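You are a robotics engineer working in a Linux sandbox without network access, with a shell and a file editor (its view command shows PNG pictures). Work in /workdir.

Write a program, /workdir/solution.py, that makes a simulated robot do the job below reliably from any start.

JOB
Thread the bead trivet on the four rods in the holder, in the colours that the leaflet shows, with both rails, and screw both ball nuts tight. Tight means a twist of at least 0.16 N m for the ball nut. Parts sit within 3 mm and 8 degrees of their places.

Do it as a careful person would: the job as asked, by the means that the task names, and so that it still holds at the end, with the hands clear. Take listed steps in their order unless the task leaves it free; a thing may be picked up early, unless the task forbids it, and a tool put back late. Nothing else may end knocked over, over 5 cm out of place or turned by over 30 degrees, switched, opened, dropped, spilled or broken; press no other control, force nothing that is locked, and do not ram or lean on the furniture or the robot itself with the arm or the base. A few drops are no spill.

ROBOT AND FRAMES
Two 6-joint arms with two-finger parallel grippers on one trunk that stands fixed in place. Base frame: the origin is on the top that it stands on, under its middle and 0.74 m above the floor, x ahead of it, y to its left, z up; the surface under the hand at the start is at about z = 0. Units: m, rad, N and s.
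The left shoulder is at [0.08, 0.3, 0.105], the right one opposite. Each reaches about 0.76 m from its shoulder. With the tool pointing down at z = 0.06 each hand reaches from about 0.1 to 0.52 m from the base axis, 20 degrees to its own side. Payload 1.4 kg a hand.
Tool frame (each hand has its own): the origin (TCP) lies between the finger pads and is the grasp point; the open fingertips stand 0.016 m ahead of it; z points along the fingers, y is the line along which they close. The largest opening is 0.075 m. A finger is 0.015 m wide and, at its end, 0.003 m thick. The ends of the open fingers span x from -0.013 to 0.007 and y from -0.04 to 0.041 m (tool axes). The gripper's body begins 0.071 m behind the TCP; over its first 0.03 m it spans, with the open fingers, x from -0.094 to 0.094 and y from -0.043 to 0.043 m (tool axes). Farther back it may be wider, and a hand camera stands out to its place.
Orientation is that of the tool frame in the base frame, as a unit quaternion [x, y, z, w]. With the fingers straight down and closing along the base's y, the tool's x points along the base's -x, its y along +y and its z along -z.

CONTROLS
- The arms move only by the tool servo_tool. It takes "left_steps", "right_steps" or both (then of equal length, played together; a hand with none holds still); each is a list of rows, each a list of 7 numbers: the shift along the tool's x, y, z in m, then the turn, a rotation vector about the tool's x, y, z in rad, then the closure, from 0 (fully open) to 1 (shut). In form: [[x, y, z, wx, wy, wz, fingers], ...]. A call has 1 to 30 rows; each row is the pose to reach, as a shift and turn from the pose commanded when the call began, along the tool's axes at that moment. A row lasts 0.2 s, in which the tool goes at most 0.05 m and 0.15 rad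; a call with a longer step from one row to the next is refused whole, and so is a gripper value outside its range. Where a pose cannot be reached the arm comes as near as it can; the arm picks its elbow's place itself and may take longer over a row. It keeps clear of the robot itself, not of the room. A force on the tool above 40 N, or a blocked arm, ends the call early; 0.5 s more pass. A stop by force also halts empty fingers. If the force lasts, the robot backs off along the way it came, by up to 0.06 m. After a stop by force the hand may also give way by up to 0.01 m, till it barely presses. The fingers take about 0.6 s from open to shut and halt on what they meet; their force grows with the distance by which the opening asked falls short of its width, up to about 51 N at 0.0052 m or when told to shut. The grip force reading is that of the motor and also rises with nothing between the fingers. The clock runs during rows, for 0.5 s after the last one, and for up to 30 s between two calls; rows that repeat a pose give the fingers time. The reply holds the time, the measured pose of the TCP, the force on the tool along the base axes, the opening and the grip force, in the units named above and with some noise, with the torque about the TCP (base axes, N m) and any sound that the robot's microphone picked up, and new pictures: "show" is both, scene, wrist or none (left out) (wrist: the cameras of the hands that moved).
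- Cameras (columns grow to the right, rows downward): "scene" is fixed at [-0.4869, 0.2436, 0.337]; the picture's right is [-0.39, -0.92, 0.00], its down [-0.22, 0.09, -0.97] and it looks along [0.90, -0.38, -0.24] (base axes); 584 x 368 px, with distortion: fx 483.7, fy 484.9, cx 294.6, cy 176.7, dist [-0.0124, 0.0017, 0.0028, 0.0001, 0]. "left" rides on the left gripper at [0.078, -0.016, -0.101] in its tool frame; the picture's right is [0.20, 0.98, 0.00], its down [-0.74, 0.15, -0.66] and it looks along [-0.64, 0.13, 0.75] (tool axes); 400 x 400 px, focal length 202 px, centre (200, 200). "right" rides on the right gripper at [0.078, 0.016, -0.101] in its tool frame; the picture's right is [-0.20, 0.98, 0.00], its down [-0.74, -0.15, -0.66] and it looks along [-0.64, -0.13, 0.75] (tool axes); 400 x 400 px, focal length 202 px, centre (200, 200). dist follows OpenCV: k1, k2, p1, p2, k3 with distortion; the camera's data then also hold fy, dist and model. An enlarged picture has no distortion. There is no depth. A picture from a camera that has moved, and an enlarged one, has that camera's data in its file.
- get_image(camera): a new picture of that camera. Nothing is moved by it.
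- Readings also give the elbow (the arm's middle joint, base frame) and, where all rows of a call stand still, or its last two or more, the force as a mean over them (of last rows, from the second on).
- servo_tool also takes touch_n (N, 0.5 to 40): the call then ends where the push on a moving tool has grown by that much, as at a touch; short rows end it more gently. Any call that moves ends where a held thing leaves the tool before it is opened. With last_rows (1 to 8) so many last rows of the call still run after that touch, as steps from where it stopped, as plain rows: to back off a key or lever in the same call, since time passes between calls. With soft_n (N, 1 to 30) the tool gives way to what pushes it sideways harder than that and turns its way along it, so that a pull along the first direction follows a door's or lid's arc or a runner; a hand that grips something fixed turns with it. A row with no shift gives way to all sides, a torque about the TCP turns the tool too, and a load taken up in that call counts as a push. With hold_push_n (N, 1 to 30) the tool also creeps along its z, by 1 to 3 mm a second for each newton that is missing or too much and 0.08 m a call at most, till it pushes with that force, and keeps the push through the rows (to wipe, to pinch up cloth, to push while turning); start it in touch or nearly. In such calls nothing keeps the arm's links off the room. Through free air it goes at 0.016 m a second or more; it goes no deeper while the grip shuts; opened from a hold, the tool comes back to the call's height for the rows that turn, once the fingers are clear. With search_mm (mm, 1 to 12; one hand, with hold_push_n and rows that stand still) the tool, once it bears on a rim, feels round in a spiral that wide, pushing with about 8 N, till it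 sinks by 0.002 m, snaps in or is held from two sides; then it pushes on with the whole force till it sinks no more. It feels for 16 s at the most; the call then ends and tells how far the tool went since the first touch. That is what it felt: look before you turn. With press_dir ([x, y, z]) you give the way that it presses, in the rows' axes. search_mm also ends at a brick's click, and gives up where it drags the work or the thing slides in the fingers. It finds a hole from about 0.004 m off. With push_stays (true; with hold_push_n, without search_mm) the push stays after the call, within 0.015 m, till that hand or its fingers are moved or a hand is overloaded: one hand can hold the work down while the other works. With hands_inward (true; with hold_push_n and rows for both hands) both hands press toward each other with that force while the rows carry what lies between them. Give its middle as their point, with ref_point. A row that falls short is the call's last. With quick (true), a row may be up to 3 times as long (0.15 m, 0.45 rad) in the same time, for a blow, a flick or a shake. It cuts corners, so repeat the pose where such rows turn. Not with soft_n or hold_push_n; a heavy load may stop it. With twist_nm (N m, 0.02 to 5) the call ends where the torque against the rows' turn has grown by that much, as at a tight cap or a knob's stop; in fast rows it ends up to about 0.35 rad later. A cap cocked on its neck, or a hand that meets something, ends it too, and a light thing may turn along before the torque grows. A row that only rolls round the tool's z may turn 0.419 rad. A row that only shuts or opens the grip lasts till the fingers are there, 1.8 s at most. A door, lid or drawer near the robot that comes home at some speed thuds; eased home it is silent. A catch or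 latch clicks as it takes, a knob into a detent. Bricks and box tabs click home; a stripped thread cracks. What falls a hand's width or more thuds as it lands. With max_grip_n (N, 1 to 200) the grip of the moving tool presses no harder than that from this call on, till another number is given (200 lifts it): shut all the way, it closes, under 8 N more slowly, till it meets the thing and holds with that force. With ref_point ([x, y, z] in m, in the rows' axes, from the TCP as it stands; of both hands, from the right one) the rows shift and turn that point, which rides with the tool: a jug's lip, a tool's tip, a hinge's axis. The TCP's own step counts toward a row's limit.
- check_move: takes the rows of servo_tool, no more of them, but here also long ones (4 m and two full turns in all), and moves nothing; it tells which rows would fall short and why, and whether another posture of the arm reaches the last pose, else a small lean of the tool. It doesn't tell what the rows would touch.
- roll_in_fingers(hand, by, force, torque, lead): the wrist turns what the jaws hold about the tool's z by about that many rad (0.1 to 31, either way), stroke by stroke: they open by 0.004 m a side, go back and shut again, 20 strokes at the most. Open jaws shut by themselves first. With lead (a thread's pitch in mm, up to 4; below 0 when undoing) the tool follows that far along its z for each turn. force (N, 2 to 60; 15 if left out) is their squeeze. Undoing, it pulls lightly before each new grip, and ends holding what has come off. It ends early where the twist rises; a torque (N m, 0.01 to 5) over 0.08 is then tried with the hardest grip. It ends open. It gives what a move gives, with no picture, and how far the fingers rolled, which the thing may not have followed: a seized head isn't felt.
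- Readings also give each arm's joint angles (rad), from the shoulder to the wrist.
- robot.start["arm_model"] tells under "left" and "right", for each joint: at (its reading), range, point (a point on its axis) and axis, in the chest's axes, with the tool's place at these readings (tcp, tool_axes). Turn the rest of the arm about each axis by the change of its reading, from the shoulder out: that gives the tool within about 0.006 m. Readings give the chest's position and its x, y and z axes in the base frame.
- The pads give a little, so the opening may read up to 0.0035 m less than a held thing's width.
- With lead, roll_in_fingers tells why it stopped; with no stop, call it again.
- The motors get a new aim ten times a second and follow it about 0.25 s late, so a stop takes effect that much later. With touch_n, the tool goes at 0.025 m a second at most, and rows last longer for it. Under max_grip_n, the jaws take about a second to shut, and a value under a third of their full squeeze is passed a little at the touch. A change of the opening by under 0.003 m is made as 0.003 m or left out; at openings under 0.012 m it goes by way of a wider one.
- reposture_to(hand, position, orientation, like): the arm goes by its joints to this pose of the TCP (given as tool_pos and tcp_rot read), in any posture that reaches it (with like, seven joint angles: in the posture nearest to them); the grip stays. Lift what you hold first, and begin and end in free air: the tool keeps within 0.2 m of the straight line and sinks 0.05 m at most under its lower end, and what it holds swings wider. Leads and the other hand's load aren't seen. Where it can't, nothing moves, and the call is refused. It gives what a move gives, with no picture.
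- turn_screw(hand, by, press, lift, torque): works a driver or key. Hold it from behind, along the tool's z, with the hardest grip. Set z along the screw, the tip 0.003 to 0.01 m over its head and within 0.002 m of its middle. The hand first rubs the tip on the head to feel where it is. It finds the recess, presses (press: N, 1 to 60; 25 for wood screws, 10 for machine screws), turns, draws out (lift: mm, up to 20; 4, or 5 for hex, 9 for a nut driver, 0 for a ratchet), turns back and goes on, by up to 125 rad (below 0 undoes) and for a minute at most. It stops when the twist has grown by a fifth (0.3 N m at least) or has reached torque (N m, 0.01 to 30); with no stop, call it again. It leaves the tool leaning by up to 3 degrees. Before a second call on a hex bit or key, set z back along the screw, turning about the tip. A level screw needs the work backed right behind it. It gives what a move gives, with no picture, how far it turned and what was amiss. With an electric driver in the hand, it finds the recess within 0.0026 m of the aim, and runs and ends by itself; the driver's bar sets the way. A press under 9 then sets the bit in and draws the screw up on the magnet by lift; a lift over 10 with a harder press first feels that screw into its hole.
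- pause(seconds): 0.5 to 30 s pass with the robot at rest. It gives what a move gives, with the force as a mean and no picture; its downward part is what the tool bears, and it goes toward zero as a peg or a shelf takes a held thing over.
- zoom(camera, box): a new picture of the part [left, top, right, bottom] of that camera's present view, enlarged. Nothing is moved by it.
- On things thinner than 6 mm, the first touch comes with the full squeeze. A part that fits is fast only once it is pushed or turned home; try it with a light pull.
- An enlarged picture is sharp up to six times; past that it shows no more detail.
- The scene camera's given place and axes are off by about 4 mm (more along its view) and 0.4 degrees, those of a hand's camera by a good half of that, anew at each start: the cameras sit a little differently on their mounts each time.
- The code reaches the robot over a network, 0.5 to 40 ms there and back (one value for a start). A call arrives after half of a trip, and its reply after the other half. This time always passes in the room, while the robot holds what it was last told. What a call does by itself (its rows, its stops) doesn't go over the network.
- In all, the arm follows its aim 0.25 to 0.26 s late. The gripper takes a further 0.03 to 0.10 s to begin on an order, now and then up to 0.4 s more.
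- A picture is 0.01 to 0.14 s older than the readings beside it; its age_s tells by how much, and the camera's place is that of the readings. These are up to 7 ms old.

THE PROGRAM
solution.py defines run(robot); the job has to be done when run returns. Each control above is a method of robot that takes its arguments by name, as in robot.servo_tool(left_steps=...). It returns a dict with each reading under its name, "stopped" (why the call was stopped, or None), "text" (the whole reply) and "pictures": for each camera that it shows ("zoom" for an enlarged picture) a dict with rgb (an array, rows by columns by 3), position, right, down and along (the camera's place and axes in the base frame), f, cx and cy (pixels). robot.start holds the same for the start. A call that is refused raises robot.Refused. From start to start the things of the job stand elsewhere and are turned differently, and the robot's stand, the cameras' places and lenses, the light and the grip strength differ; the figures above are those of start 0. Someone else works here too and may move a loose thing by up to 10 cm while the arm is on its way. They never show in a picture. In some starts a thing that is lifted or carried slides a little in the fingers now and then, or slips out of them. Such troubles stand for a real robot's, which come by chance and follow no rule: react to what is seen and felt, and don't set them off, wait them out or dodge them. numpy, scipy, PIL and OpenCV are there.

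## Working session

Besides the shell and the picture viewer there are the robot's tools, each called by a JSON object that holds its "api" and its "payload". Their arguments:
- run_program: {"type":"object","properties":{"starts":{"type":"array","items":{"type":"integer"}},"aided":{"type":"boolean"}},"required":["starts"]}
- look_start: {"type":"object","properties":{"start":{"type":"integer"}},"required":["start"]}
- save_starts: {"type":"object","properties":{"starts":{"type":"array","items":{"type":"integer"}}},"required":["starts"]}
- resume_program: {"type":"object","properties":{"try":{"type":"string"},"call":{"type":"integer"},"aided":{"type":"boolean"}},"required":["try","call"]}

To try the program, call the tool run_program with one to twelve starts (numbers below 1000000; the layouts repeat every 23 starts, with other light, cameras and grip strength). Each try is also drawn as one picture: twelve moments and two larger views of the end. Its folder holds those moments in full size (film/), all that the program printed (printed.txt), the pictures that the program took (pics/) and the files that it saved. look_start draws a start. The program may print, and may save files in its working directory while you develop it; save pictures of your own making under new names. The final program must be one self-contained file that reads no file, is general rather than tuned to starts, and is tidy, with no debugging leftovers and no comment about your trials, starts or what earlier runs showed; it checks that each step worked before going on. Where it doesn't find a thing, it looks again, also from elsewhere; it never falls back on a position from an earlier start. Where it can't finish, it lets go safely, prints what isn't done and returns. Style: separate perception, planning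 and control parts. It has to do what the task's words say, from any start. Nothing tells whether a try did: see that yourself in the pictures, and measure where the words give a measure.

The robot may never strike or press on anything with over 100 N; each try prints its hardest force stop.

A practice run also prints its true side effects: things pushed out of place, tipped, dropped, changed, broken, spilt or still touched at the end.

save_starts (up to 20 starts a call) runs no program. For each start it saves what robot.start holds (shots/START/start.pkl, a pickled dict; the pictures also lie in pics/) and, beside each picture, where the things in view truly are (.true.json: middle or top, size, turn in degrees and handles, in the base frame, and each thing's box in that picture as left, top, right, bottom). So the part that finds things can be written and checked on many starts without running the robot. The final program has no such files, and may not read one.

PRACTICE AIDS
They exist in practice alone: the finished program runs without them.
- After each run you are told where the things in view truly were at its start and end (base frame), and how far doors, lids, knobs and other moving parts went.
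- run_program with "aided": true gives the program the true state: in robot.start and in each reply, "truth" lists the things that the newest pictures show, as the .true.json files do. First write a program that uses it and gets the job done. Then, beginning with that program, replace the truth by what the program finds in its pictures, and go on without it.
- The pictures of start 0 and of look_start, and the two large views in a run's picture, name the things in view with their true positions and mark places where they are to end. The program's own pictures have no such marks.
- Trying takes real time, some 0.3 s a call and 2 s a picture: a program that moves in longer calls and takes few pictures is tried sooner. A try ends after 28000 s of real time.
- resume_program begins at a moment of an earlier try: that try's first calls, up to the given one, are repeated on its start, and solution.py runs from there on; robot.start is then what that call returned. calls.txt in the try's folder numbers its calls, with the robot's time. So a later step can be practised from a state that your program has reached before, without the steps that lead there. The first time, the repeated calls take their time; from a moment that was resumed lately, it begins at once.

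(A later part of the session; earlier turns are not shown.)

```bash
cd /workdir && cat src/22_balls.py src/24_calibrate.py src/26_patterns.py src/28_edges.py src/30_scene.py
```

```text
# ---------------------------------------------------------------- beads and ball nuts

BEARINGS, SIZES = 64, np.linspace(0.4, 1.6, 97)
LOOKS = {"pink": ([0.88, 0.32, -0.35], [0.11, 0.08, 0.12]), "purple": ([0.35, 0.63, -0.47], [0.09, 0.11, 0.12]),
         "teal": ([-0.75, 0.0, -0.25], [0.16, 0.06, 0.12]), "cream": ([0.07, -0.22, -0.06], [0.05, 0.07, 0.06]),
         "nut": ([0.31, -0.26, -0.42], [0.08, 0.07, 0.08]), "rail": ([0.3, -0.52, -0.17], [0.06, 0.08, 0.08])}


@dataclass(eq=False)
class Ball:
    """The round outline of a bead or nut in one view."""
    view: View
    ray: np.ndarray
    angle: float
    support: float
    kind: str

    @property
    def radius(self):
        return NUT_RADIUS if self.kind == "nut" else BEAD_RADIUS

    @property
    def height(self):
        return NUT_DEPTH if self.kind == "nut" else TRAY_HEIGHT + BEAD_HEIGHT / 2

    @property
    def local(self):
        """The middle in the camera's frame, as the outline's size gives it."""
        return self.ray * self.radius / np.sin(self.angle)

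    @property
    def place(self):
        """The middle in the base frame, if the ball lies on the table or on a tray."""
        return self.view.ground(self.ray, self.height)[0]

    @property
    def distance(self):
        return self.view.ground(self.ray, self.height)[1]

    @property
    def excess(self):
        """How much larger the outline is than that of such a ball lying there, as a share."""
        return np.sin(self.angle) * self.distance / self.radius - 1


def cone(ray, angles, count):
    """Directions round rays: an axis of `count` bearings, then one for the angles."""
    first = unit(np.cross(ray, [0.0, 1.0, 0.0]))
    across = ring(count) @ np.stack([first, np.cross(ray, first)], -2)
    angles = np.asarray(angles)[..., None, :, None]
    return np.cos(angles) * ray[..., None, None, :] + np.sin(angles) * across[..., None, :], across


def outline_edges(view, ray, angle):
    """Edge strength round a guessed outline by bearing and size, and how far each bearing counts."""
    directions, across = cone(ray, angle * SIZES, BEARINGS)
    pixels = view.pixels(directions)
    colours = view.sample(view.lab, pixels)
    blur, modes = (0.6, max(1.2, 40 / (view.focal * angle)), 0), ("wrap", "nearest", "nearest")
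    radial, around = (np.linalg.norm(ndimage.gaussian_filter(colours, blur, order, mode=modes), axis=2)
                      for order in ((0, 1, 0), (1, 0, 0)))
    radial, around = radial / (SIZES[1] - SIZES[0]), around * BEARINGS / (2 * np.pi)
    lit = np.clip(1.2 + 2.5 * across @ view.pose[2, :3], 0.1, 1.0)
    return radial, around, lit, view.shows(pixels[:, len(SIZES) // 2]), across


def fit_outline(view, ray, angle, reach=0.36, growth=0.2):
    """Fits a ball's outline near a guessed one; its lit upper side counts most."""
    design, bearings = np.c_[ring(BEARINGS), np.ones(BEARINGS)], np.arange(BEARINGS)
    for spread in ((reach, growth), (0.09, 0.06), None, None):
        radial, around, lit, seen, across = outline_edges(view, ray, angle)
        if (lit * seen).sum() < 12:
            return None
        if spread:
            shifts, sizes = np.linspace(-1, 1, 15) * spread[0], 1 + np.linspace(-1, 1, 11) * spread[1]
            tries = np.array(np.meshgrid(shifts, shifts, sizes)).reshape(3, -1).T
            votes = np.sqrt(np.maximum(radial - 1.5 * around, 0)) * (lit * seen)[:, None]
            cells = np.clip(np.round((tries @ design.T - SIZES[0]) / (SIZES[1] - SIZES[0])), 0, len(SIZES) - 1)
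            answer = tries[votes[bearings, cells.astype(int)].sum(1).argmax()]
        else:
            offsets, strength = crest(radial, len(SIZES) // 2, 8)
            sizes = 1 + offsets * (SIZES[1] - SIZES[0])
            trust = lit * seen * np.minimum(strength / np.percentile(strength[seen], 70), 1.0)
            answer = np.array([0.0, 0.0, 1.0])
            for scale in (0.04, 0.03, 0.02, 0.02):
                weights = trust / (1 + ((sizes - design @ answer) / scale) ** 2)
                answer = np.linalg.lstsq(design * weights[:, None], sizes * weights, rcond=None)[0]
        ray = unit(ray + angle * (answer[0] * across[0] + answer[1] * across[BEARINGS // 4]))
        angle = angle * np.clip(answer[2], 0.7, 1.3)
    fitting = np.abs(sizes - design @ answer) < 0.025 + 0.25 / (angle * view.focal)
    fitting &= around[:, len(SIZES) // 2] < 0.3 * strength
    support = (fitting * lit * seen).sum() / max((lit * seen).sum(), 0.7 * lit.sum())
    return Ball(view, ray, angle, support, name_colour(ball_colour(view, ray, angle)))


def name_colour(rgb):
    """The kind of part that has this colour, or "" if none has."""
    look = np.r_[tint(rgb), 0.3 * np.log(rgb[1] + 0.04)]
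    gaps = {kind: np.linalg.norm((look - usual) / spread) for kind, (usual, spread) in LOOKS.items()}
    kind = min(gaps, key=gaps.get)
    return kind if gaps[kind] < 4.5 and kind != "rail" else ""


def ball_colour(view, ray, angle):
    pixels = view.pixels(cone(ray, angle * np.array([0.35, 0.55, 0.75]), 16)[0]).reshape(-1, 2)
    seen = view.shows(pixels)
    return np.median(view.sample(view.rgb, pixels[seen] if seen.sum() > 8 else pixels), 0)


def find_balls(view, scales=(0.85, 1.0, 1.18)):
    """Outlines of everything in the view that looks like a ball of a bead's size on the table."""
    step = max(2, int(view.focal / 130))
    grid = view.grid(step)
    rays = view.rays(grid)
    distance = view.ground(rays, BEAD_RADIUS)[1]
    likely = (distance < 0.75) & view.shows(grid)
    smooth = cv2.GaussianBlur(view.lab, (0, 0), 0.4 * step)
    scores = np.zeros((len(scales),) + likely.shape)
    for score, scale in zip(scores, scales):
        angles = (scale * BEAD_RADIUS / distance[likely])[:, None] * [0.65, 1.35]
        colours = view.sample(smooth, view.pixels(cone(rays[likely], angles, 12)[0]))
        inside = np.median(colours[:, :, 0], 1, keepdims=True)
        contrast = np.sort(np.linalg.norm(colours[:, :, 1] - inside, axis=2), 1)
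        mottle = np.sort(np.linalg.norm(colours[:, :, 0] - inside, axis=2), 1)
        score[likely] = contrast[:, 1:5].mean(1) - mottle[:, 6:9].mean(1)
    best = scores.max(0)
    peaks = np.argwhere((best == ndimage.maximum_filter(best, 7)) & (best > 2.0))
    balls = []
    for row, column in sorted(map(tuple, peaks), key=lambda at: -best[at])[:40]:
        angle = scales[scores[:, row, column].argmax()] * BEAD_RADIUS / distance[row, column]
        ray = rays[row, column]
        if name_colour(ball_colour(view, ray, angle)) and all(angle_between(ray, b.ray) > angle for b in balls):
            ball = fit_outline(view, ray, angle)
            if ball and ball.kind and ball.support > 0.62:
                balls.append(ball)
    return balls


# ---------------------------------------------------------------- self-calibration on the beads

def group(balls, gap):
    """Sorts sightings into one list for each ball, the nearest sighting first."""
    groups = []
    for ball in sorted(balls, key=lambda b: b.distance):
        fitting = [g for g in groups if g[0].kind == ball.kind and all(b.view is not ball.view for b in g)]
        gaps = [np.linalg.norm(g[0].place - ball.place) for g in fitting]
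        if gaps and min(gaps) < gap:
            fitting[int(np.argmin(gaps))].append(ball)
        else:
            groups.append([ball])
    return groups


def rough_turn(calibration, beads):
    """The turn of the tool under which sightings from different postures coincide best."""
    tools = calibration.chain.forward(np.array([b.view.joints for b in beads]))
    rays = np.array([b.ray for b in beads]) @ calibration.mount[:3, :3].T
    ranges = np.array([np.linalg.norm(b.local) for b in beads])
    kinds = np.array([b.kind for b in beads])
    apart = np.linalg.norm(tools[:, None, :3, 3] - tools[None, :, :3, 3], axis=2) > 0.02
    first, second = np.nonzero(np.triu(apart & (kinds[:, None] == kinds)))
    steps = np.radians(np.arange(-7.5, 7.6, 1.25))
    turns = np.array(np.meshgrid(steps, steps, steps)).reshape(3, -1).T
    axes = tools[None, :, :3, :3] @ rot(turns)[:, None]
    origins = tools[:, :3, 3] + axes @ calibration.mount[:3, 3]
    directions = (axes @ rays[:, :, None])[..., 0]
    distances = (beads[0].height - origins[..., 2]) / np.minimum(directions[..., 2], -1e-3)
    places = origins + directions * distances[..., None]
    sized = 1 / (1 + ((distances / ranges - 1) / 0.06) ** 2)
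    gaps = np.linalg.norm(places[:, first] - places[:, second], axis=2) / (ranges[first] + ranges[second])
    score = (np.exp(-0.5 * (gaps / 0.015) ** 2) * sized[:, first] * sized[:, second]).sum(1) + sized.sum(1)
    return turns[score.argmax()]


def adjust(calibrations, tracks):
    """Refines the calibrations together with the places of the beads; returns the misfit in rad."""
    sightings = [(ball, k) for k, track in enumerate(tracks) for ball in track]
    views = list({id(ball.view): ball.view for ball, _ in sightings}.values())
    view_of = np.array([views.index(ball.view) for ball, _ in sightings])
    track_of = np.array([k for _, k in sightings])
    rays, angles = np.array([b.ray for b, _ in sightings]), np.array([b.angle for b, _ in sightings])
    places, joints = np.array([track[0].place for track in tracks]), np.array([v.joints for v in views])
    owner = np.array([calibrations.index(v.calibration) for v in views])
    count = len(calibrations) * len(Calibration.SPREAD)

    def misfit(x):
        values = x[:count].reshape(len(calibrations), -1) * Calibration.SPREAD
        cameras = np.array([c.camera(joints, v) for c, v in zip(calibrations, values)])
        cameras = cameras[owner, np.arange(len(views))][view_of]
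        beads = places + np.c_[x[count:].reshape(-1, 2) * 0.01, np.zeros(len(places))]
        local = np.einsum("nji,nj->ni", cameras[:, :3, :3], beads[track_of] - cameras[:, :3, 3])
        size = np.sin(angles) * np.linalg.norm(local, axis=1) / BEAD_RADIUS - 1
        errors = np.r_[(unit(local) - rays).ravel() / 0.003, (size + 0.03) / 0.05]
        return np.r_[errors / (1 + errors ** 2 / 4) ** 0.25, x[:count]]

    start = np.r_[np.ravel([c.values / c.SPREAD for c in calibrations]), np.zeros(2 * len(tracks))]
    answer = least_squares(misfit, start, max_nfev=12)
    for calibration, values in zip(calibrations, answer.x[:count].reshape(len(calibrations), -1)):
        calibration.values = values * calibration.SPREAD
    return 0.003 * np.median(np.linalg.norm(answer.fun[:rays.size].reshape(-1, 3), axis=1))


def common_shift(first, second):
    """The shift that lays most beads of the second list on beads of their colour in the first."""
    shifts = np.array([a.place - b.place for a in first for b in second if a.kind == b.kind] + [np.zeros(3)])
    shifts = shifts[np.linalg.norm(shifts, axis=1) < 0.06]
    votes = np.exp(-0.5 * (np.linalg.norm(shifts[:, None] - shifts, axis=2) / 0.01) ** 2)
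    best = votes[votes.sum(1).argmax()]
    return best @ shifts / best.sum()


def calibrate(calibrations, balls):
    """Finds how both arms err from beads seen in several postures; returns the misfit in rad."""
    def tracks(sightings, gap, least=2):
        for ball in sightings:
            ball.view.pose = ball.view.calibration.camera(ball.view.joints)
        usable = [b for b in sightings if abs(b.excess) < 0.15 and b.distance < 0.65]
        return [track for track in group(usable, gap) if len(track) >= least]

    beads, maps = [b for b in balls if b.kind in COLOURS], []
    for calibration in calibrations:
        own = [b for b in beads if b.view.calibration is calibration]
        if len(own) < 8:
            return np.inf
        calibration.values = np.r_[np.zeros(6), rough_turn(calibration, own), np.zeros(6)]
        found = tracks(own, 0.022)
        if len(found) < 3:
            return np.inf
        adjust([calibration], found)
        maps.append([track[0] for track in tracks(own, 0.022, 1)])
    shift = common_shift(*maps)
    calibrations[0].values[12:] -= shift / 2
    calibrations[1].values[12:] += shift / 2
    adjust(calibrations, tracks(beads, 0.022))
    return adjust(calibrations, tracks(beads, 0.018))


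# ---------------------------------------------------------------- finding holder, rails and leaflet

WOOD, TABLE, PAPER = range(3)


@dataclass
class Pattern:
    """What a standing thing looks like: groups of probes, each with the surface it should show.

    A probe is one point or several, of which one has to show that surface."""
    groups: list
    anchor: np.ndarray
    period: float

    def match(self, view, poses, stride=1):
        score, placed = 1.0, inverse(view.pose) @ poses
        for surface, probes in self.groups:
            probes = probes[::stride]
            pixels = view.pixels(carry(placed, probes.reshape(-1, 3))).reshape(len(poses), len(probes), -1, 2)
            seen = view.shows(pixels).all(2)
            shown = view.sample(np.ascontiguousarray(view.surfaces[..., surface]), pixels).max(2)
            score = score * (shown * seen).sum(1) / np.maximum(seen.sum(1), 0.85 * len(probes))
        return score

    def search(self, view, count=3, reach=0.85):
        """The best standing places in one view, as (score, pose)."""
        grid = view.grid(2)
        grid = grid[(view.sample(view.surfaces, grid)[..., WOOD] > 0.7) & view.shows(grid)]
        places, distance = view.ground(view.rays(grid), self.anchor[2])
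        places = np.unique(np.round(places[distance < reach, :2] / 0.008), axis=0) * 0.008
        yaws = np.arange(0, self.period, np.radians(10))
        tries = np.c_[np.repeat(places, len(yaws), 0), np.tile(yaws, len(places))]
        if not len(tries):
            return []
        tries = tries[np.argsort(-self.match(view, self.poses(tries), 3))[:400]]
        scores, found = self.match(view, self.poses(tries)), []
        while len(found) < count and scores.max() > 0.15:
            best = tries[scores.argmax()]
            scores[np.linalg.norm(tries[:, :2] - best[:2], axis=1) < 0.05] = 0
            for step in (1.0, 0.5, 0.25):
                near = best + step * np.array([0.005, 0.005, 0.05]) * (np.indices((5, 5, 5)).reshape(3, -1).T - 2)
                weights = self.match(view, self.poses(near))
                best = np.average(near, 0, np.exp((weights - weights.max()) / 0.02))
            found.append((self.match(view, self.poses(best[None]))[0], self.poses(best)))
        return found

    def poses(self, tries):
        return level_frame(*np.moveaxis(tries, -1, 0)) @ frame(None, -self.anchor * [1, 1, 0])


def block_pattern(size, top, inset):
    """A wooden block on the table."""
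    length, width = size[0] / 2, size[1] / 2
    along = np.linspace(-1, 1, 12)

    def round_it(x, y):
        return np.stack([np.stack(np.broadcast_arrays(x, y, z), -1) for z in (-0.004, top + 0.004)], 1)

    inside = np.stack([along * (length - 0.006), (width - inset) * (-1) ** np.arange(12), 0 * along + size[2] * 0.6], -1)
    sides = [round_it(along * length, sign * (width + 0.007)) for sign in (-1, 1)]
    ends = round_it(np.repeat([-1, 1], 3) * (length + 0.011), np.tile([0, -0.7, 0.7], 2) * width)
    return Pattern([(WOOD, inside[:, None]), (TABLE, sides[0]), (TABLE, sides[1]), (TABLE, ends)],
                   np.array([0, 0, size[2] * 0.6]), np.pi)


def leaflet_pattern():
    """The sheet's lower half: two drawings on white paper, with the table before it."""
    across = np.linspace(0.012, SHEET[0] - 0.012, 15)
    drawn = on_sheet(np.linspace(0.235, 0.39, 9), 0.044)
    blank = np.vstack([on_sheet(across, 0.012), on_sheet([0.19, 0.205, 0.06, 0.03], 0.044),
                       on_sheet([0.32, 0.35, 0.38], 0.075)])
    before = on_sheet(across, 0.0) - [0, 0.012, 0]
    return Pattern([(WOOD, drawn[:, None]), (PAPER, blank[:, None]), (TABLE, before[:, None])],
                   drawn.mean(0), 2 * np.pi)


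RAIL_PATTERN = block_pattern(RAIL, RAIL[2], RAIL[1] / 2 - 0.003)
HOLDER_PATTERN = block_pattern(PLATE, PLATE[2] + 0.004, 0.008)
LEAFLET_PATTERN = leaflet_pattern()


def find_standing(pattern, views):
    """Places where the views show the pattern, as (weight of evidence, pose), the surest first."""
    found = [(score, np.linalg.norm(pose[:3, 3] - view.pose[:3, 3]), pose)
             for view in views for score, pose in pattern.search(view) if score > 0.5]
    places = []
    for score, distance, pose in sorted(found, key=lambda f: f[1] / f[0] ** 2):
        same = [place for place in places if np.linalg.norm(place[1][:3, 3] - pose[:3, 3]) < 0.045]
        if same:
            same[0][0] += score ** 6
        else:
            places.append([score ** 6, pose])
    return sorted(map(tuple, places), key=lambda place: -place[0])


# ---------------------------------------------------------------- exact poses from edges

def line(start, end, count):
    """Points on a straight edge, each followed by the edge's direction."""
    start, end = np.array(start, float), np.array(end, float)
    shares = (np.arange(count)[:, None] + 0.5) / count
    return np.hstack([start + shares * (end - start), np.tile(unit(end - start), (count, 1))])


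def circle(middle, radius, count):
    spokes = np.c_[ring(count), np.zeros(count)]
    return np.hstack([middle + radius * spokes, np.cross(UP, spokes)])


def box_edges(size, floor, eye, spacing, feet=True):
    """The edges of a box that show from the eye's place."""
    half, middle = size / 2, np.array([0, 0, floor + size[2] / 2])
    edges = []
    for axis in range(3):
        others = [k for k in range(3) if k != axis]
        for signs in ((-1, -1), (-1, 1), (1, -1), (1, 1)):
            offset = np.zeros(3)
            offset[others] = half[others] * signs
            facing = [(eye - middle - offset)[k] * offset[k] > 0 for k in others]
            if any(facing) and (feet or offset[2] >= 0):
                run = np.eye(3)[axis] * (half[axis] - 0.002)
                edges.append(line(middle + offset - run, middle + offset + run, max(2, int(size[axis] / spacing))))
    return np.vstack(edges)


def rail_edges(eye):
    holes = [circle([x, 0, RAIL[2]], RAIL_HOLE, 10) for x in ROD_TIPS[:, 0]]
    return np.vstack([box_edges(RAIL, 0.0, eye, 0.004, feet=False)] + holes)


def holder_edges(eye, tops=(SOCKET[2],) * 4):
    """Edges of the holder and of its rods, which are bare from the given heights up."""
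    edges = [box_edges(PLATE, 0.0, eye, 0.008, feet=False)]
    edges += [circle([x, 0, PLATE[2] + 0.001], 0.004, 8) for x in (-0.085, 0.085)]
    for tip, top in zip(ROD_TIPS, tops):
        away = unit((tip - eye) * [1, 1, 0])
        side, length = np.cross(UP, away), tip[2] - top - 0.008
        if length > 0.002:
            edges += [line(tip + sign * ROD_RADIUS * side - [0, 0, 0.003], tip + sign * ROD_RADIUS * side
                           - [0, 0, 0.003 + length], 4 + int(length / 0.008)) for sign in (-1, 1)]
        if length > -0.004:
            rim = circle(tip, TIP_RADIUS, 24)
            edges.append(rim[(rim[:, :3] - tip) @ away > 0.6 * TIP_RADIUS])
    return np.vstack(edges)


def leaflet_edges(_eye):
    c = leaflet_corners()
    return np.vstack([line(c[0], c[1], 30), line(c[0], c[2], 20), line(c[1], c[3], 20), line(c[2], c[3], 20)])


def edge_profiles(view, pose, edges, reach):
    """For each visible edge point: edge strength across it, and its motion in pixels per twist."""
    placed = inverse(view.pose) @ pose
    points, tangents = edges[:, :3], edges[:, 3:]
    pixels = view.pixels(carry(placed, points))
    along = unit(view.pixels(carry(placed, points + 1e-4 * tangents)) - pixels)
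    normals = along[:, ::-1] * [1, -1]
    moved = view.pixels(carry(np.array([nudged(placed, 1e-5 * axis) for axis in np.eye(6)]), points))
    motion = np.einsum("kni,ni->nk", moved - pixels, normals) / 1e-5
    seen = view.shows(pixels) & (carry(placed, points)[:, 2] > 0.02)
    offsets = np.arange(-reach * 3, reach * 3 + 1) / 3
    probes = pixels[seen, None] + offsets[:, None] * normals[seen, None]
    colours = np.array([view.sample(view.lab, probes + k * along[seen, None]) for k in (-1.2, 0, 1.2)])
    across = np.linalg.norm(ndimage.gaussian_filter1d(colours.mean(0), 1.8, 1, 1, mode="nearest"), axis=2) * 3
    lengthwise = np.linalg.norm(ndimage.gaussian_filter1d(colours[2] - colours[0], 1.8, 1), axis=2) / 2.4
    return np.maximum(across - lengthwise, 0) * view.shows(probes), motion[seen]


@dataclass
class Fit:
    pose: np.ndarray
    support: float
    count: int
    spread: np.ndarray


def fit_edges(views, edges, pose, spread):
    """Fits a body's pose to its edges in the views; spread is how far off it may be, as a twist."""
    def profiles(twist, reach):
        now = nudged(pose, twist)
        parts = [edge_profiles(v, now, edges(carry(inverse(now), v.pose[:3, 3])), reach) for v in views]
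        return np.vstack([p[0] for p in parts]), np.vstack([p[1] for p in parts]) @ scale

    scale = spread if np.ndim(spread) == 2 else np.diag(spread)
    random, state = np.random.default_rng(0), np.zeros(scale.shape[1])
    for width in (1.2, 0.4):
        strength, motion = profiles(scale @ state, 30)
        if len(motion) < 12:
            return Fit(pose, 0.0, 0, scale)
        votes = np.sqrt(np.minimum(strength, 12.0))
        middle, cloud = np.zeros_like(state), width * np.eye(len(state))
        for blur in (4.0, 3.0, 2.0, 1.0, 1.0):
            tries = middle + random.standard_normal((1500, len(state))) @ cloud
            tries[0] = middle
            cells = np.clip(np.round(tries @ motion.T * 3).astype(int) + 90, 0, 180)
            score = ndimage.gaussian_filter1d(votes, blur, 1)[np.arange(len(motion)), cells].mean(1)
            best = tries[np.argsort(0.01 * ((state + tries) ** 2).sum(1) - score)[:40]]
            middle, cloud = best[:5].mean(0), np.linalg.cholesky(np.cov(best.T) + 1e-6 * np.eye(len(state))).T
        state = state + middle
    for reach in (7, 5, 4):
        strength, motion = profiles(scale @ state, 4)
        offsets, height = crest(strength, 12, reach)
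        offsets, step = offsets / 3, np.zeros_like(state)
        trust = np.minimum(height / 4.0, 1.0) * (np.abs(offsets) < (reach - 1) / 3)
        for _ in range(4):
            weights = trust / (1 + ((offsets - motion @ step) / 0.6) ** 2) / 0.8 ** 2
            normal = motion.T @ (motion * weights[:, None]) + np.eye(len(state))
            step = np.linalg.solve(normal, motion.T @ (weights * offsets) - state)
        state = state + step
    support = np.mean((height > 1.5) & (np.abs(offsets - motion @ step) < 0.9)) if len(motion) else 0.0
    return Fit(nudged(pose, scale @ state), support, len(motion), scale @ np.linalg.cholesky(np.linalg.inv(normal)))


# ---------------------------------------------------------------- what stands on the table

@dataclass(eq=False)
class Part:
    """A bead, nut or rail; its frame lies in the middle of its underside."""
    kind: str
    pose: np.ndarray

    @property
    def place(self):
        return self.pose[:3, 3]


def middle_of(kind):
    return np.array([0, 0, {"rail": RAIL[2] / 2, "nut": NUT_DEPTH}.get(kind, BEAD_HEIGHT / 2)])


def height_of(kind):
    return {"rail": RAIL[2], "nut": NUT_DEPTH + NUT_RADIUS}.get(kind, BEAD_HEIGHT)


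def width_of(kind):
    return {"rail": RAIL[1], "nut": 2 * NUT_RADIUS}.get(kind, 2 * BEAD_RADIUS)


@dataclass
class Scene:
    holder: np.ndarray
    leaflet: np.ndarray
    loose: list
    threaded: list = field(default_factory=list)

    def tops(self):
        """Height of the stack on each rod."""
        return np.array([SOCKET[2] + sum(height_of(kind) for kind, rods in self.threaded if rod in rods)
                         for rod in range(4)])

    def stack(self):
        """The threaded parts in the holder's frame."""
        tops, parts = np.full(4, SOCKET[2]), []
        for kind, rods in self.threaded:
            parts.append(Part(kind, frame(None, [ROD_TIPS[rods, 0].mean(), 0, tops[rods].max()])))
            tops[rods] += height_of(kind)
        return parts
```

```bash
cd /workdir && cat src/40_space.py src/42_grasps.py src/50_arm.py src/60_job.py exp/f1.py
```

```text
# ======================================================================================
# Planning
# ======================================================================================

def beaded(start, end, radius, spacing):
    """A capsule as a row of spheres (x, y, z, radius)."""
    count = int(np.linalg.norm(np.subtract(end, start)) / spacing) + 2
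    return np.c_[np.linspace(start, end, count), np.full(count, radius)]


def moved(pose, spheres):
    return np.c_[carry(pose, spheres[:, :3]), spheres[:, 3]]


def part_spheres(kind):
    if kind == "rail":
        return np.vstack([beaded([-0.052, y, 0.007], [0.052, y, 0.007], 0.0075, 0.007) for y in (-0.002, 0.002)])
    return np.array([[*middle_of(kind), width_of(kind) / 2]])


def holder_spheres():
    rods = [beaded(tip * [1, 1, 0], tip - [0, 0, 0.002], ROD_RADIUS, 0.003) for tip in ROD_TIPS]
    plate = [beaded([-0.091, y, 0.005], [0.091, y, 0.005], 0.006, 0.007) for y in (-0.029, 0.029)]
    ends = [beaded([x, -0.029, 0.005], [x, 0.029, 0.005], 0.006, 0.007) for x in (-0.091, 0.091)]
    socket = [beaded([-0.064, y, 0.016], [0.064, y, 0.016], 0.009, 0.008) for y in (-0.011, 0.011)]
    return np.vstack(rods + plate + ends + socket)


def link_spheres(calibration, q):
    """Spheres round an arm's elbow, forearm and wrist motors, for an array of postures."""
    points = calibration.chain.skeleton(q + calibration.values[:6])[0] + calibration.values[12:]
    shoulder, elbow, forearm, wrist = np.moveaxis(points, -2, 0)
    outward = unit(np.cross(np.cross(forearm - wrist, forearm - elbow), forearm - wrist))
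    links = [shoulder + t * (elbow - shoulder) for t in (0.5, 0.75, 1.0)]
    links += [elbow + t * (forearm - elbow) for t in (0.25, 0.5, 0.75, 1.0)]
    return np.stack(links + [forearm + 0.04 * outward, wrist + 0.045 * outward], -2), 0.042


@lru_cache
def hand_hulls(opening):
    """Corner points and face planes of the gripper's convex pieces, the camera included."""
    motor = corners([-0.075, -0.031, -0.2], [-0.013, 0.031, -0.095])
    camera = np.vstack([corners([0.07, -0.032, -0.125], [0.102, 0.032, -0.095]),
                        corners([-0.015, -0.025, -0.135], [-0.01, 0.025, -0.1])])
    return [(piece, np.unique(ConvexHull(piece).equations.round(6), axis=0))
            for piece in gripper_pieces(opening) + [motor, camera]]


MAST = np.vstack([[0, 0, 0.025, 0.058], beaded([0, 0, 0.07], [-0.17, 0, 0.47], 0.036, 0.03)])


class Space:
    """What one arm has to keep clear of."""

    def __init__(self, scene, calibration, other, other_joints, without=()):
        self.calibration = calibration
        leaflet = carry(scene.leaflet, leaflet_corners())
        rims = [beaded(leaflet[a], leaflet[b], 0.004, 0.012)
                for a, b in ((0, 1), (0, 2), (1, 3), (2, 3), (2, 4), (3, 5))]
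        parts = [moved(p.pose, part_spheres(p.kind)) for p in scene.loose if p not in without]
        parts += [moved(scene.holder @ p.pose, part_spheres(p.kind)) for p in scene.stack()]
        feet = [beaded(c.chain.foot, c.chain.foot + [0, 0, 0.11], 0.055, 0.03) for c in (calibration, other)]
        links, radius = link_spheres(other, other_joints)
        hand = carry(other.tool(other_joints), np.vstack([piece for piece, _ in hand_hulls(FULL_OPENING)]))
        self.spheres = np.vstack([moved(scene.holder, holder_spheres()), MAST, *rims, *parts, *feet,
                                  np.c_[links, np.full(len(links), radius)], np.c_[hand, np.full(len(hand), 0.035)]])
        self.easel = ConvexHull(leaflet).equations
        self.back = scene.holder[:3, 1] * np.sign(scene.holder[:3, 1] @ scene.leaflet[:3, 1])
        self.wall = max([(leaflet @ self.back).max()] + [p.place @ self.back + 0.09 for p in scene.loose])

    def clearance(self, q, opening, load=None, floor=0.0, fingertips=0.0):
        """Least distance to anything, per posture; load holds the spheres of a carried part."""
        q = np.reshape(q, (-1, 6))
        return np.concatenate([self.measure(q[k:k + 200], round(opening, 3), load, floor, fingertips)
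                               for k in range(0, len(q), 200)] or [np.zeros(0)])

    def measure(self, q, opening, load, floor, fingertips):
        tool, hulls = self.calibration.tool(q), hand_hulls(opening)
        middles, radius = link_spheres(self.calibration, q)
        radii = np.full(middles.shape[1], radius)
        if load is not None:
            middles, radii = np.hstack([middles, carry(tool, load[:, :3])]), np.r_[radii, load[:, 3]]
        gaps = cdist(middles.reshape(-1, 3), self.spheres[:, :3]) - self.spheres[:, 3]
        least = (gaps.min(1).reshape(len(q), -1) - radii).min(1)

        vertices = np.vstack([piece for piece, _ in hulls])
        points, radii = np.hstack([middles, carry(tool, vertices)]), np.r_[radii, np.zeros(len(vertices))]
        above = points[..., 2] - floor + np.r_[np.zeros(middles.shape[1]), fingertips * (vertices[:, 2] > -0.02)]
        off_easel = (points @ self.easel[:, :3].T + self.easel[:, 3]).max(-1)
        least = np.minimum(least, (np.minimum.reduce([above, off_easel, self.wall - points @ self.back]) - radii).min(1))

        local = carry(inverse(tool), self.spheres[:, :3])
        for piece, planes in hulls:
            reach = np.linalg.norm(piece - piece.mean(0), axis=1).max() + self.spheres[:, 3] + 0.04
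            posture, sphere = np.nonzero(((local - piece.mean(0)) ** 2).sum(-1) < reach ** 2)
            gaps = (local[posture, sphere] @ planes[:, :3].T + planes[:, 3]).max(1) - self.spheres[sphere, 3]
            np.minimum.at(least, posture, gaps)
        return np.minimum(least, 0.04)


JOINT_WEIGHTS = np.array([1.0, 1.0, 0.8, 0.5, 0.5, 0.3])
TUCKED = np.array([0.0, -0.35, 1.75, 1.15, np.pi / 2, 0.0])


def between(start, goal, step):
    count = int(np.ceil(np.abs((goal - start) * JOINT_WEIGHTS).max() / step)) + 1
    return np.linspace(start, goal, max(count, 2))


def find_route(space, start, goal, opening, load=None):
    """Postures through which the arm gets from start to goal with room to spare, or None."""
    def room(q):
        return space.clearance(q, opening, load, floor=0.02)

    ends = np.array([start, goal])
    end_room, end_places = room(ends), space.calibration.tool(ends)[:, :3, 3]

    def free(q):
        away = cdist(space.calibration.tool(q)[:, :3, 3], end_places)
        return room(q) >= np.minimum((end_room - 0.002 + 0.15 * away).min(1), 0.024)

    if free(between(start, goal, 0.02)).all():
        return [goal]
    random, chain = np.random.default_rng(0), space.calibration.chain
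    for count in (120, 400):
        nodes = start + np.clip(random.uniform(-0.4, 1.4, (count, 1)), 0, 1) * (goal - start)
        pull = random.uniform(0, 1, (count, 1)) ** 1.5 * random.uniform(0.3, 1.3, (count, 6)) * [0, 1, 1, 1, 1, 0.5]
        nodes += pull * (TUCKED - nodes) + random.normal(0, 0.2, (count, 6)) * random.uniform(0, 1, (count, 1))
        nodes = nodes[chain.slack(nodes) > 0.04]
        nodes = np.vstack([ends, nodes[free(nodes)]])
        lengths = cdist(nodes * JOINT_WEIGHTS, nodes * JOINT_WEIGHTS) + 0.08
        lengths[0, 1] = lengths[1, 0] = 0.0
        passed = set()
        for _ in range(4 * count):
            before = dijkstra(lengths, indices=0, return_predecessors=True)[1]
            if before[1] < 0:
                break
            path = [1]
            while path[0]:
                path.insert(0, before[path[0]])
            for a, b in zip(path, path[1:]):
                if (a, b) not in passed and not free(between(nodes[a], nodes[b], 0.02)).all():
                    lengths[a, b] = lengths[b, a] = 0.0
                    break
                passed.add((a, b))
            else:
                return list(nodes[path[1:]])
    return None


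# ---------------------------------------------------------------- grips, and where they work

STANDOFF, HOVER, SUNK = 0.045, 0.014, 0.012
YAWS = np.radians(np.arange(0, 360, 10))


@dataclass
class Grip:
    """A way of holding a part: its pose in the tool's frame, and how much it is disliked."""
    hold: np.ndarray
    cost: float
    square: bool = True


def make_grip(kind, tilt, lean=0, skew=0, offset=0.0):
    axes = hand_axes(*np.radians([skew, tilt, lean]))
    pinch = [-0.002, 0, 0.014 if kind == "rail" else 0.010]
    tool = frame(axes, middle_of(kind) + [offset, 0, 0.001 * (kind == "rail")] - axes @ pinch)
    cost = (abs(tilt - 20) / 20) ** 2 + abs(lean) / 6 + abs(skew) / 12 + abs(offset) / 0.03
    return Grip(inverse(tool), cost, not (lean or skew or offset))


@lru_cache
def grips(kind):
    tilts = (-30, -15, 0, 10, 15, 20, 25, 30, 35, 40)
    found = [make_grip(kind, tilt) for tilt in tilts]
    if kind == "rail":
        found += [make_grip(kind, tilt, lean, skew, offset) for tilt in (0, 20, 35) for lean in (-14, 0, 14)
                  for skew in (-22, 0, 22) for offset in (-0.04, 0.0, 0.04) if lean or skew or offset]
    return found


def approach_opening(kind):
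    return width_of(kind) + 0.022


def release_opening(kind):
    return width_of(kind) + 0.007


def turned(kind, pose):
    """The poses in which a part is as good as in this one."""
    return pose @ frame(about(2, np.array([0, np.pi]) if kind == "rail" else YAWS))


def withdrawn(tool, distance):
    return tool @ frame(None, np.multiply.outer(distance, -UP))


@dataclass
class Option:
    grip: Grip
    tool: np.ndarray
    cost: float


def rate(space, poses, choices, path, room, least, enough):
    """Options for every grip at every pose whose path is in reach and clear."""
    tools = (poses[None] @ inverse(np.array([grip.hold for grip in choices]))[:, None]).reshape(-1, 4, 4)
    q = space.calibration.joints(path(tools[:, None]))
    slack = space.calibration.chain.slack(q).min(1)
    usable = np.nonzero(slack > 0.05)[0]
    if not len(usable):
        return []
    gaps = room(q[usable]).reshape(len(usable), -1).min(1)
    strain = 0.6 * (q[usable, 0, 4] - np.pi / 2) ** 2 + 0.3 * q[usable, 0, 5] ** 2 + 0.05 / slack[usable]
    costs = strain + 4 * np.clip((enough - gaps) / (enough - least), 0, 1) ** 2
    return [Option(choices[k // len(poses)], tools[k], cost + choices[k // len(poses)].cost)
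            for k, cost, gap in zip(usable, costs, gaps) if gap > least]


def table_options(space, part, choices):
    """Ways to take a part from the table, or to set it down there."""
    return rate(space, turned(part.kind, part.pose), choices,
                lambda tools: withdrawn(tools, np.array([0, 0.5, 1]) * STANDOFF),
                lambda q: space.clearance(q, approach_opening(part.kind), fingertips=0.02), 0.005, 0.016)


def rod_options(space, holder, kind, rods):
    """Ways to bring a part over its rods and down onto them."""
    mouth = holder @ frame(None, ROD_TIPS[rods].mean(0) * [1, 1, 0] + ROD_TIPS[rods].max(0) * UP)
    depth = 0.018 if kind == "rail" else SUNK

    def path(tools):
        down = shifted(tools, np.multiply.outer([0, HOVER + 0.006, -depth], UP))
        return np.hstack([down, withdrawn(down[:, 2:], np.array([0.015, 0.03]))])

    return rate(space, turned(kind, mouth), [grip for grip in grips(kind) if grip.square], path,
                lambda q: space.clearance(q, release_opening(kind)), 0.002, 0.007)


# ======================================================================================
# Control
# ======================================================================================

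class Setback(Exception):
    """A step did not work out."""


class Arm:
    """Moves one arm by its joints, making up for their friction, and takes its pictures."""

    FRICTION = np.array([0.005, 0.016, 0.020, 0.016, 0.011, 0.011])

    def __init__(self, robot, side):
        self.robot, self.side = robot, side
        self.chain = Chain(robot.start["arm_model"][side], np.array(robot.start["chest position"]))
        self.read(robot.start)
        mount = inverse(self.chain.forward(self.joints)) @ camera_pose(robot.start["pictures"][side])
        self.calibration = Calibration(self.chain, mount)
        self.friction = np.array([self.FRICTION, self.FRICTION])
        self.closure, self.command = 0.0, self.joints
        self.rest()

    @property
    def tool(self):
        return self.calibration.tool(self.joints)

    def read(self, reply):
        value = {name[len(self.side) + 1:]: v for name, v in reply.items() if name.startswith(self.side + "_")}
        joints = self.chain.solve(frame(Rotation.from_quat(value["tcp_rot"]).as_matrix(), value["tool_pos"]))
        self.joints = joints if np.isfinite(joints).all() else np.array(value["joint angles"])[Chain.JOINTS]
        self.opening = value["width"]
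        self.force, self.torque = np.array(value["force"]), np.array(value["wrist_torque"])

    def rest(self):
        """Makes the present posture the commanded one."""
        self.command = np.clip(self.joints, self.chain.limits[:, 0] + 0.01, self.chain.limits[:, 1] - 0.01)
        pose = self.chain.forward(self.command)
        self.read(self.robot.reposture_to(hand=self.side, position=pose[:3, 3].tolist(),
                                          orientation=Rotation.from_matrix(pose[:3, :3]).as_quat().tolist()))

    def play(self, commands, **options):
        """Sends joint commands as rows of 0.2 s each."""
        rows, last = [], self.command
        for command in np.clip(commands, self.chain.limits[:, 0] + 0.01, self.chain.limits[:, 1] - 0.01):
            step = inverse(self.chain.forward(last)) @ self.chain.forward(command)
            count = int(max(np.linalg.norm(step[:3, 3]) / 0.046, np.linalg.norm(rotvec(step[:3, :3])) / 0.14)) + 1
            rows += list(np.linspace(last, command, count + 1)[1:])
            last = command
        for first in range(0, len(rows), 30):
            part = np.array(rows[first:first + 30])
            steps = inverse(self.chain.forward(self.command)) @ self.chain.forward(part)
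            steps = np.c_[steps[:, :3, 3], rotvec(steps[:, :3, :3]), np.full(len(part), self.closure)]
            reply = self.robot.servo_tool(**{self.side + "_steps": steps.tolist()}, **options)
            self.command = part[-1]
            self.read(reply)
            if reply["stopped"]:
                self.rest()
                raise Setback(f"the {self.side} arm was stopped: {reply['stopped']}")

    def lead(self, change, least=0.001):
        """How far a command has to run ahead of each joint to move it that way."""
        return np.where(change > least, self.friction[0], np.where(change < -least, -self.friction[1], 0.0))

    def follow(self, postures, pace=0.035, waits=2, **options):
        """Goes straight from posture to posture, at most `pace` metres a row, easing into each."""
        commands, last = [], self.joints
        for goal in postures:
            step = inverse(self.chain.forward(last)) @ self.chain.forward(goal)
            length = max(np.linalg.norm(step[:3, 3]), 0.3 * np.linalg.norm(rotvec(step[:3, :3])),
                         0.25 * np.abs((goal - last) * JOINT_WEIGHTS).max())
            count = int(length / pace) + 1
            shares = np.arange(1, count + 1) / count
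            if length > 0.06:
                shares = np.r_[0.3 / count, shares[:-1], 1 - 0.3 / count, 1.0]
            commands += list(last + shares[:, None] * (goal - last) + self.lead(goal - last, 0.004))
            last = goal
        self.play(commands + commands[-1:] * waits, **options)

    def step(self, change, waits=3):
        """Moves some joints by a little, and learns their friction from where they come to rest."""
        before, ahead = self.joints, self.lead(change)
        pushing = (self.command - before) * np.sign(change)
        ahead = np.where((pushing > np.abs(ahead)) & (ahead != 0), pushing * np.sign(change), ahead)
        self.play([before + (change + ahead) * (ahead != 0)] * (1 + waits))
        moved_by, lag = self.joints - before, self.command - self.joints
        for way, sign in enumerate((1, -1)):
            slid = (sign * moved_by > 0.002) & (sign * change > 0.001)
            learnt = np.clip(sign * lag, 0.2 * self.FRICTION, 2 * self.FRICTION)
            self.friction[way] += slid * 0.4 * (learnt - self.friction[way])

    def settle(self, goal, point, tolerance, tries=4):
        """Brings a point of the tool to where it lies in the goal pose; tolerance is per base axis."""
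        weights = 1 / np.r_[tolerance, np.full(3, 0.03)]
        for _ in range(tries):
            tool = self.tool
            error = np.r_[carry(goal, point) - carry(tool, point), rotvec(goal[:3, :3] @ tool[:3, :3].T)]
            if np.abs(error * weights).max() < 1:
                return True
            self.step(self.least_change(error, point, weights))
        return False

    def least_change(self, error, point, weights):
        """The joint change that undoes an error, leaving the sticky shoulder and elbow be if it can."""
        jacobian = self.chain.jacobian(self.joints, point) * weights[:, None]
        for joints in ([0, 3], [0, 3, 4, 5], [0, 1, 3, 4, 5], [0, 1, 2, 3, 4, 5]):
            change = np.zeros(6)
            change[joints] = np.linalg.lstsq(jacobian[:, joints], error * weights, rcond=None)[0]
            if np.abs(error * weights - jacobian @ change).max() < 0.7:
                break
        return change

    def glide(self, goal, pace=0.012, waits=2, **options):
        """Moves the tool along a straight line."""
        start = self.tool
        shift, turn = goal[:3, 3] - start[:3, 3], rotvec(goal[:3, :3] @ start[:3, :3].T)
        count = int(max(np.linalg.norm(shift), 0.15 * np.linalg.norm(turn)) / pace) + 1
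        shares = np.arange(1, count + 1)[:, None] / count
        postures = self.calibration.joints(frame(rot(shares * turn) @ start[:3, :3], start[:3, 3] + shares * shift))
        postures = postures[self.chain.slack(postures) > -0.05]
        if not len(postures):
            raise Setback(f"the {self.side} arm cannot reach that far")
        commands = postures + self.lead(np.diff(np.vstack([self.joints, postures]), axis=0), 0.003 / count)
        self.play(list(commands) + [commands[-1]] * waits, **options)

    def open_to(self, opening, at_once=True):
        self.closure = float(np.clip(1 - opening / FULL_OPENING, 0, 1))
        if at_once:
            self.play([self.joints] * 3)

    def shut(self, force):
        self.closure = 1.0
        self.play([self.joints] * 3, max_grip_n=force)

    def look(self):
        picture = self.robot.get_image(camera=self.side)["pictures"][self.side]
        self.lens = picture["f"], np.array([picture["cx"], picture["cy"]]), np.array(picture["rgb"].shape[1::-1])
        return View(picture, self.calibration, self.opening)

    def zoom(self, middle, factor):
        """An enlarged picture round a pixel of the plain one."""
        half = self.lens[2] / (2 * factor)
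        middle = np.clip(middle, half, self.lens[2] - half)
        box = np.r_[middle - half, middle + half].round().astype(int).tolist()
        return View(self.robot.zoom(camera=self.side, box=box)["pictures"]["zoom"], self.calibration, self.opening)

    def zoom_on(self, point, factor):
        ray = carry(inverse(self.calibration.camera(self.joints)), point)
        return self.zoom(ray[:2] / max(ray[2], 1e-3) * self.lens[0] + self.lens[1], factor)


# ======================================================================================
# The job
# ======================================================================================

SURVEY = [(0.17, -20, 0.16, 3), (0.17, 25, 0.16, 3), (0.17, 70, 0.16, 3),
          (0.2, 65, 0.25, 25), (0.2, 25, 0.25, 25), (0.2, -15, 0.25, 25)]
PARKED = (0.17, 0, 0.19, 15)


def lookout(arm, radius, inward, height, tilt):
    """The posture with the tool at that radius, bearing (toward the middle) and height from the arm's foot."""
    yaw = np.radians(inward) * -np.sign(arm.chain.foot[1])
    place = arm.chain.foot + [radius * np.cos(yaw), radius * np.sin(yaw), height]
    return arm.chain.solve(frame(hand_axes(yaw, np.radians(tilt)), place))


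class Job:
    def __init__(self, robot):
        self.arms = [Arm(robot, side) for side in ("left", "right")]
        self.scene = None

    def other(self, arm):
        return self.arms[1 - self.arms.index(arm)]

    def space(self, arm, without=()):
        other = self.other(arm)
        return Space(self.scene, arm.calibration, other.calibration, lookout(other, *PARKED), without)

    def travel(self, arm, goal, load=None, without=()):
        other = self.other(arm)
        if np.abs(other.joints - lookout(other, *PARKED)).max() > 0.1:
            self.route(other, lookout(other, *PARKED))
        self.route(arm, goal, load, without)

    def route(self, arm, goal, load=None, without=()):
        opening = max(arm.opening, FULL_OPENING * (1 - arm.closure))
        way = find_route(self.space(arm, without), arm.joints, goal, opening, load)
        if way is None:
            raise Setback(f"no clear way for the {arm.side} arm")
        arm.follow(way)

    def survey(self):
        views = []
        for arm in self.arms:
            arm.follow([lookout(arm, *PARKED)])
        for arm in self.arms:
            for spot in SURVEY:
                arm.follow([lookout(arm, *spot)])
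                views.append(arm.look())
                if spot[3] > 20:
                    views += [arm.zoom([x, 110], 2) for x in (100, 300)]
            arm.follow([lookout(arm, *PARKED)])
        balls = [ball for view in views for ball in find_balls(view)]
        print(calibrate([arm.calibration for arm in self.arms], balls))
        for view in views:
            view.pose = view.calibration.camera(view.joints)
        leaflet = find_standing(LEAFLET_PATTERN, views)[0][1]
        holder = find_standing(HOLDER_PATTERN, views)[0][1]
        for view in views:
            view.hide(carry(leaflet, leaflet_corners()))
        loose = [Part("rail", pose) for _, pose in find_standing(RAIL_PATTERN, views)[:2]]
        groups = group([b for b in balls if abs(b.excess) < 0.15 and b.view.shows(b.view.pixels(b.ray))], 0.03)
        groups.sort(key=lambda g: -sum(b.support / b.distance ** 2 for b in g))
        for kind in COLOURS + ("nut",):
            loose += [Part(kind, frame(None, g[0].place - middle_of(kind)))
                      for g in groups if g[0].kind == kind][:2 if kind == "nut" else 4]
        self.scene = Scene(holder, leaflet, loose)

    def plan(self, kind, rods):
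        plans = []
        for arm in self.arms:
            onto = rod_options(self.space(arm), self.scene.holder, kind, rods)
            best = {}
            for option in sorted(onto, key=lambda o: -o.cost):
                best[id(option.grip)] = option
            for part in [p for p in self.scene.loose if p.kind == kind and best]:
                for take in table_options(self.space(arm, [part]), part, [o.grip for o in best.values()]):
                    plans.append((take.cost + best[id(take.grip)].cost, arm, part, take, best[id(take.grip)]))
        return min(plans, key=lambda p: p[0])[1:]


def show(arm,tag):
    print(tag,'lag',((arm.command-arm.joints)*1e3).round(0),'tcp',(arm.tool[:3,3]*1e3).round(1),'f',arm.force,'w',arm.opening)
def near_ball(arm,point,kind,factor):
    v=arm.zoom_on(point,factor); l=carry(inverse(v.pose),point)
    return fit_outline(v,unit(l),np.arcsin(0.0125/np.linalg.norm(l)))
def pick(job,arm,part,take):
    arm.open_to(approach_opening(part.kind),False)
    job.travel(arm,arm.calibration.joints(withdrawn(take.tool,STANDOFF))); show(arm,'standoff')
    v=arm.look(); mid=part.place+middle_of(part.kind)
    b=min([b for b in find_balls(v) if b.kind==part.kind],key=lambda b:np.linalg.norm(b.place-mid))
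    b=near_ball(arm,b.place,part.kind,4); P=carry(b.view.pose,b.local)
    print('map',mid,'plane',b.place,'size',P,b.support)
    tool=shifted(take.tool,P-mid); arm.glide(withdrawn(tool,0.018)); show(arm,'near')
    b=near_ball(arm,P,part.kind,4); P=carry(b.view.pose,b.local); print('plane',b.place,'size',P,b.support)
    tool=shifted(take.tool,P-mid); pinch=carry(take.grip.hold,middle_of(part.kind))
    arm.glide(tool,pace=0.006); show(arm,'at'); print((tool[:3,3]*1e3).round(1),arm.settle(tool,pinch,[.0012]*3)); show(arm,'settled')
    b=near_ball(arm,P,part.kind,4); print('before',carry(arm.calibration.mount,b.local)*1e3,b.support)
    arm.shut(25); show(arm,'shut')
    arm.glide(withdrawn(tool,STANDOFF)); show(arm,'lifted')
    b=near_ball(arm,carry(arm.tool,pinch),part.kind,5); pinch=carry(arm.calibration.mount,b.local); print('held',pinch*1e3,b.support)
    job.scene.loose.remove(part)
    return pinch
def run(robot):
    robot=Recorder(robot); t=_time.time()
    job=Job(robot); job.survey(); print(job.scene.holder[:3,3],_time.time()-t)
    for kind,rod in [('pink',0),('purple',1),('purple',2),('pink',3),('cream',0)]:
        arm,part,take,put=job.plan(kind,[rod]); print('=====',arm.side,kind,part.place,take.grip.cost,put.cost)
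        pinch=pick(job,arm,part,take)
        job.travel(arm,arm.calibration.joints(shifted(put.tool,UP*HOVER)),np.array([[*pinch,.0125]])); show(arm,'hover')
        H=job.scene.holder; spread=[.012,.012,.02,.006,.006,.005]
        for it,gap in enumerate([.012,.005,.005,.005,.005]):
            v=arm.look(); z=arm.zoom_on(carry(arm.tool,pinch)-UP*.012,3)
            l=carry(inverse(arm.calibration.mount),pinch); b=fit_outline(z,unit(l),np.arcsin(.0125/np.linalg.norm(l)),.15,.1); pinch=carry(arm.calibration.mount,b.local)
            f=fit_edges([v,z],lambda e:holder_edges(e,job.scene.tops()),H,spread); H=f.pose; spread=[.006,.006,.008,.003,.003,.003]
            err=carry(H,ROD_TIPS[rod])+UP*(gap+.011)-carry(z.pose,b.local)
            print('pinch',pinch*1e3,'sup %.2f %.2f'%(b.support,f.support),'tip',carry(H,ROD_TIPS[rod])*1e3,'tilt',np.degrees(H[:2,2]),'err',err*1e3)
            if it and np.hypot(*err[:2])<.0006 and abs(err[2])<.003: break
            goal=shifted(arm.tool,err)
            if np.linalg.norm(err)>.005: arm.glide(goal,pace=.006)
            print(arm.settle(goal,pinch,[.0004,.0004,.002]),(carry(goal,pinch)-carry(arm.tool,pinch))*1e3)
        top=arm.tool; J=arm.chain.jacobian(arm.joints,pinch)
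        arm.step(np.eye(6)[1]*(-0.011+err[2])/J[2,1]); show(arm,'captured'); print((carry(arm.tool,pinch)-carry(H,ROD_TIPS[rod]))*1e3)
        arm.zoom_on(carry(arm.tool,pinch),3)
        goal=shifted(top,err*UP-UP*(gap+SUNK+.003)); arm.glide(goal,pace=.005); show(arm,'sunk'); print((carry(arm.tool,pinch)-carry(H,ROD_TIPS[rod]))*1e3)
        arm.zoom_on(carry(arm.tool,pinch),3)
        arm.open_to(release_opening(kind)); print(robot.last['text'][-150:])
        arm.glide(withdrawn(arm.tool,.03)); arm.look(); job.scene.threaded.append((kind,[rod]))
    job.travel(arm,lookout(arm,*PARKED)); print(_time.time()-t,robot.last['t'])
```

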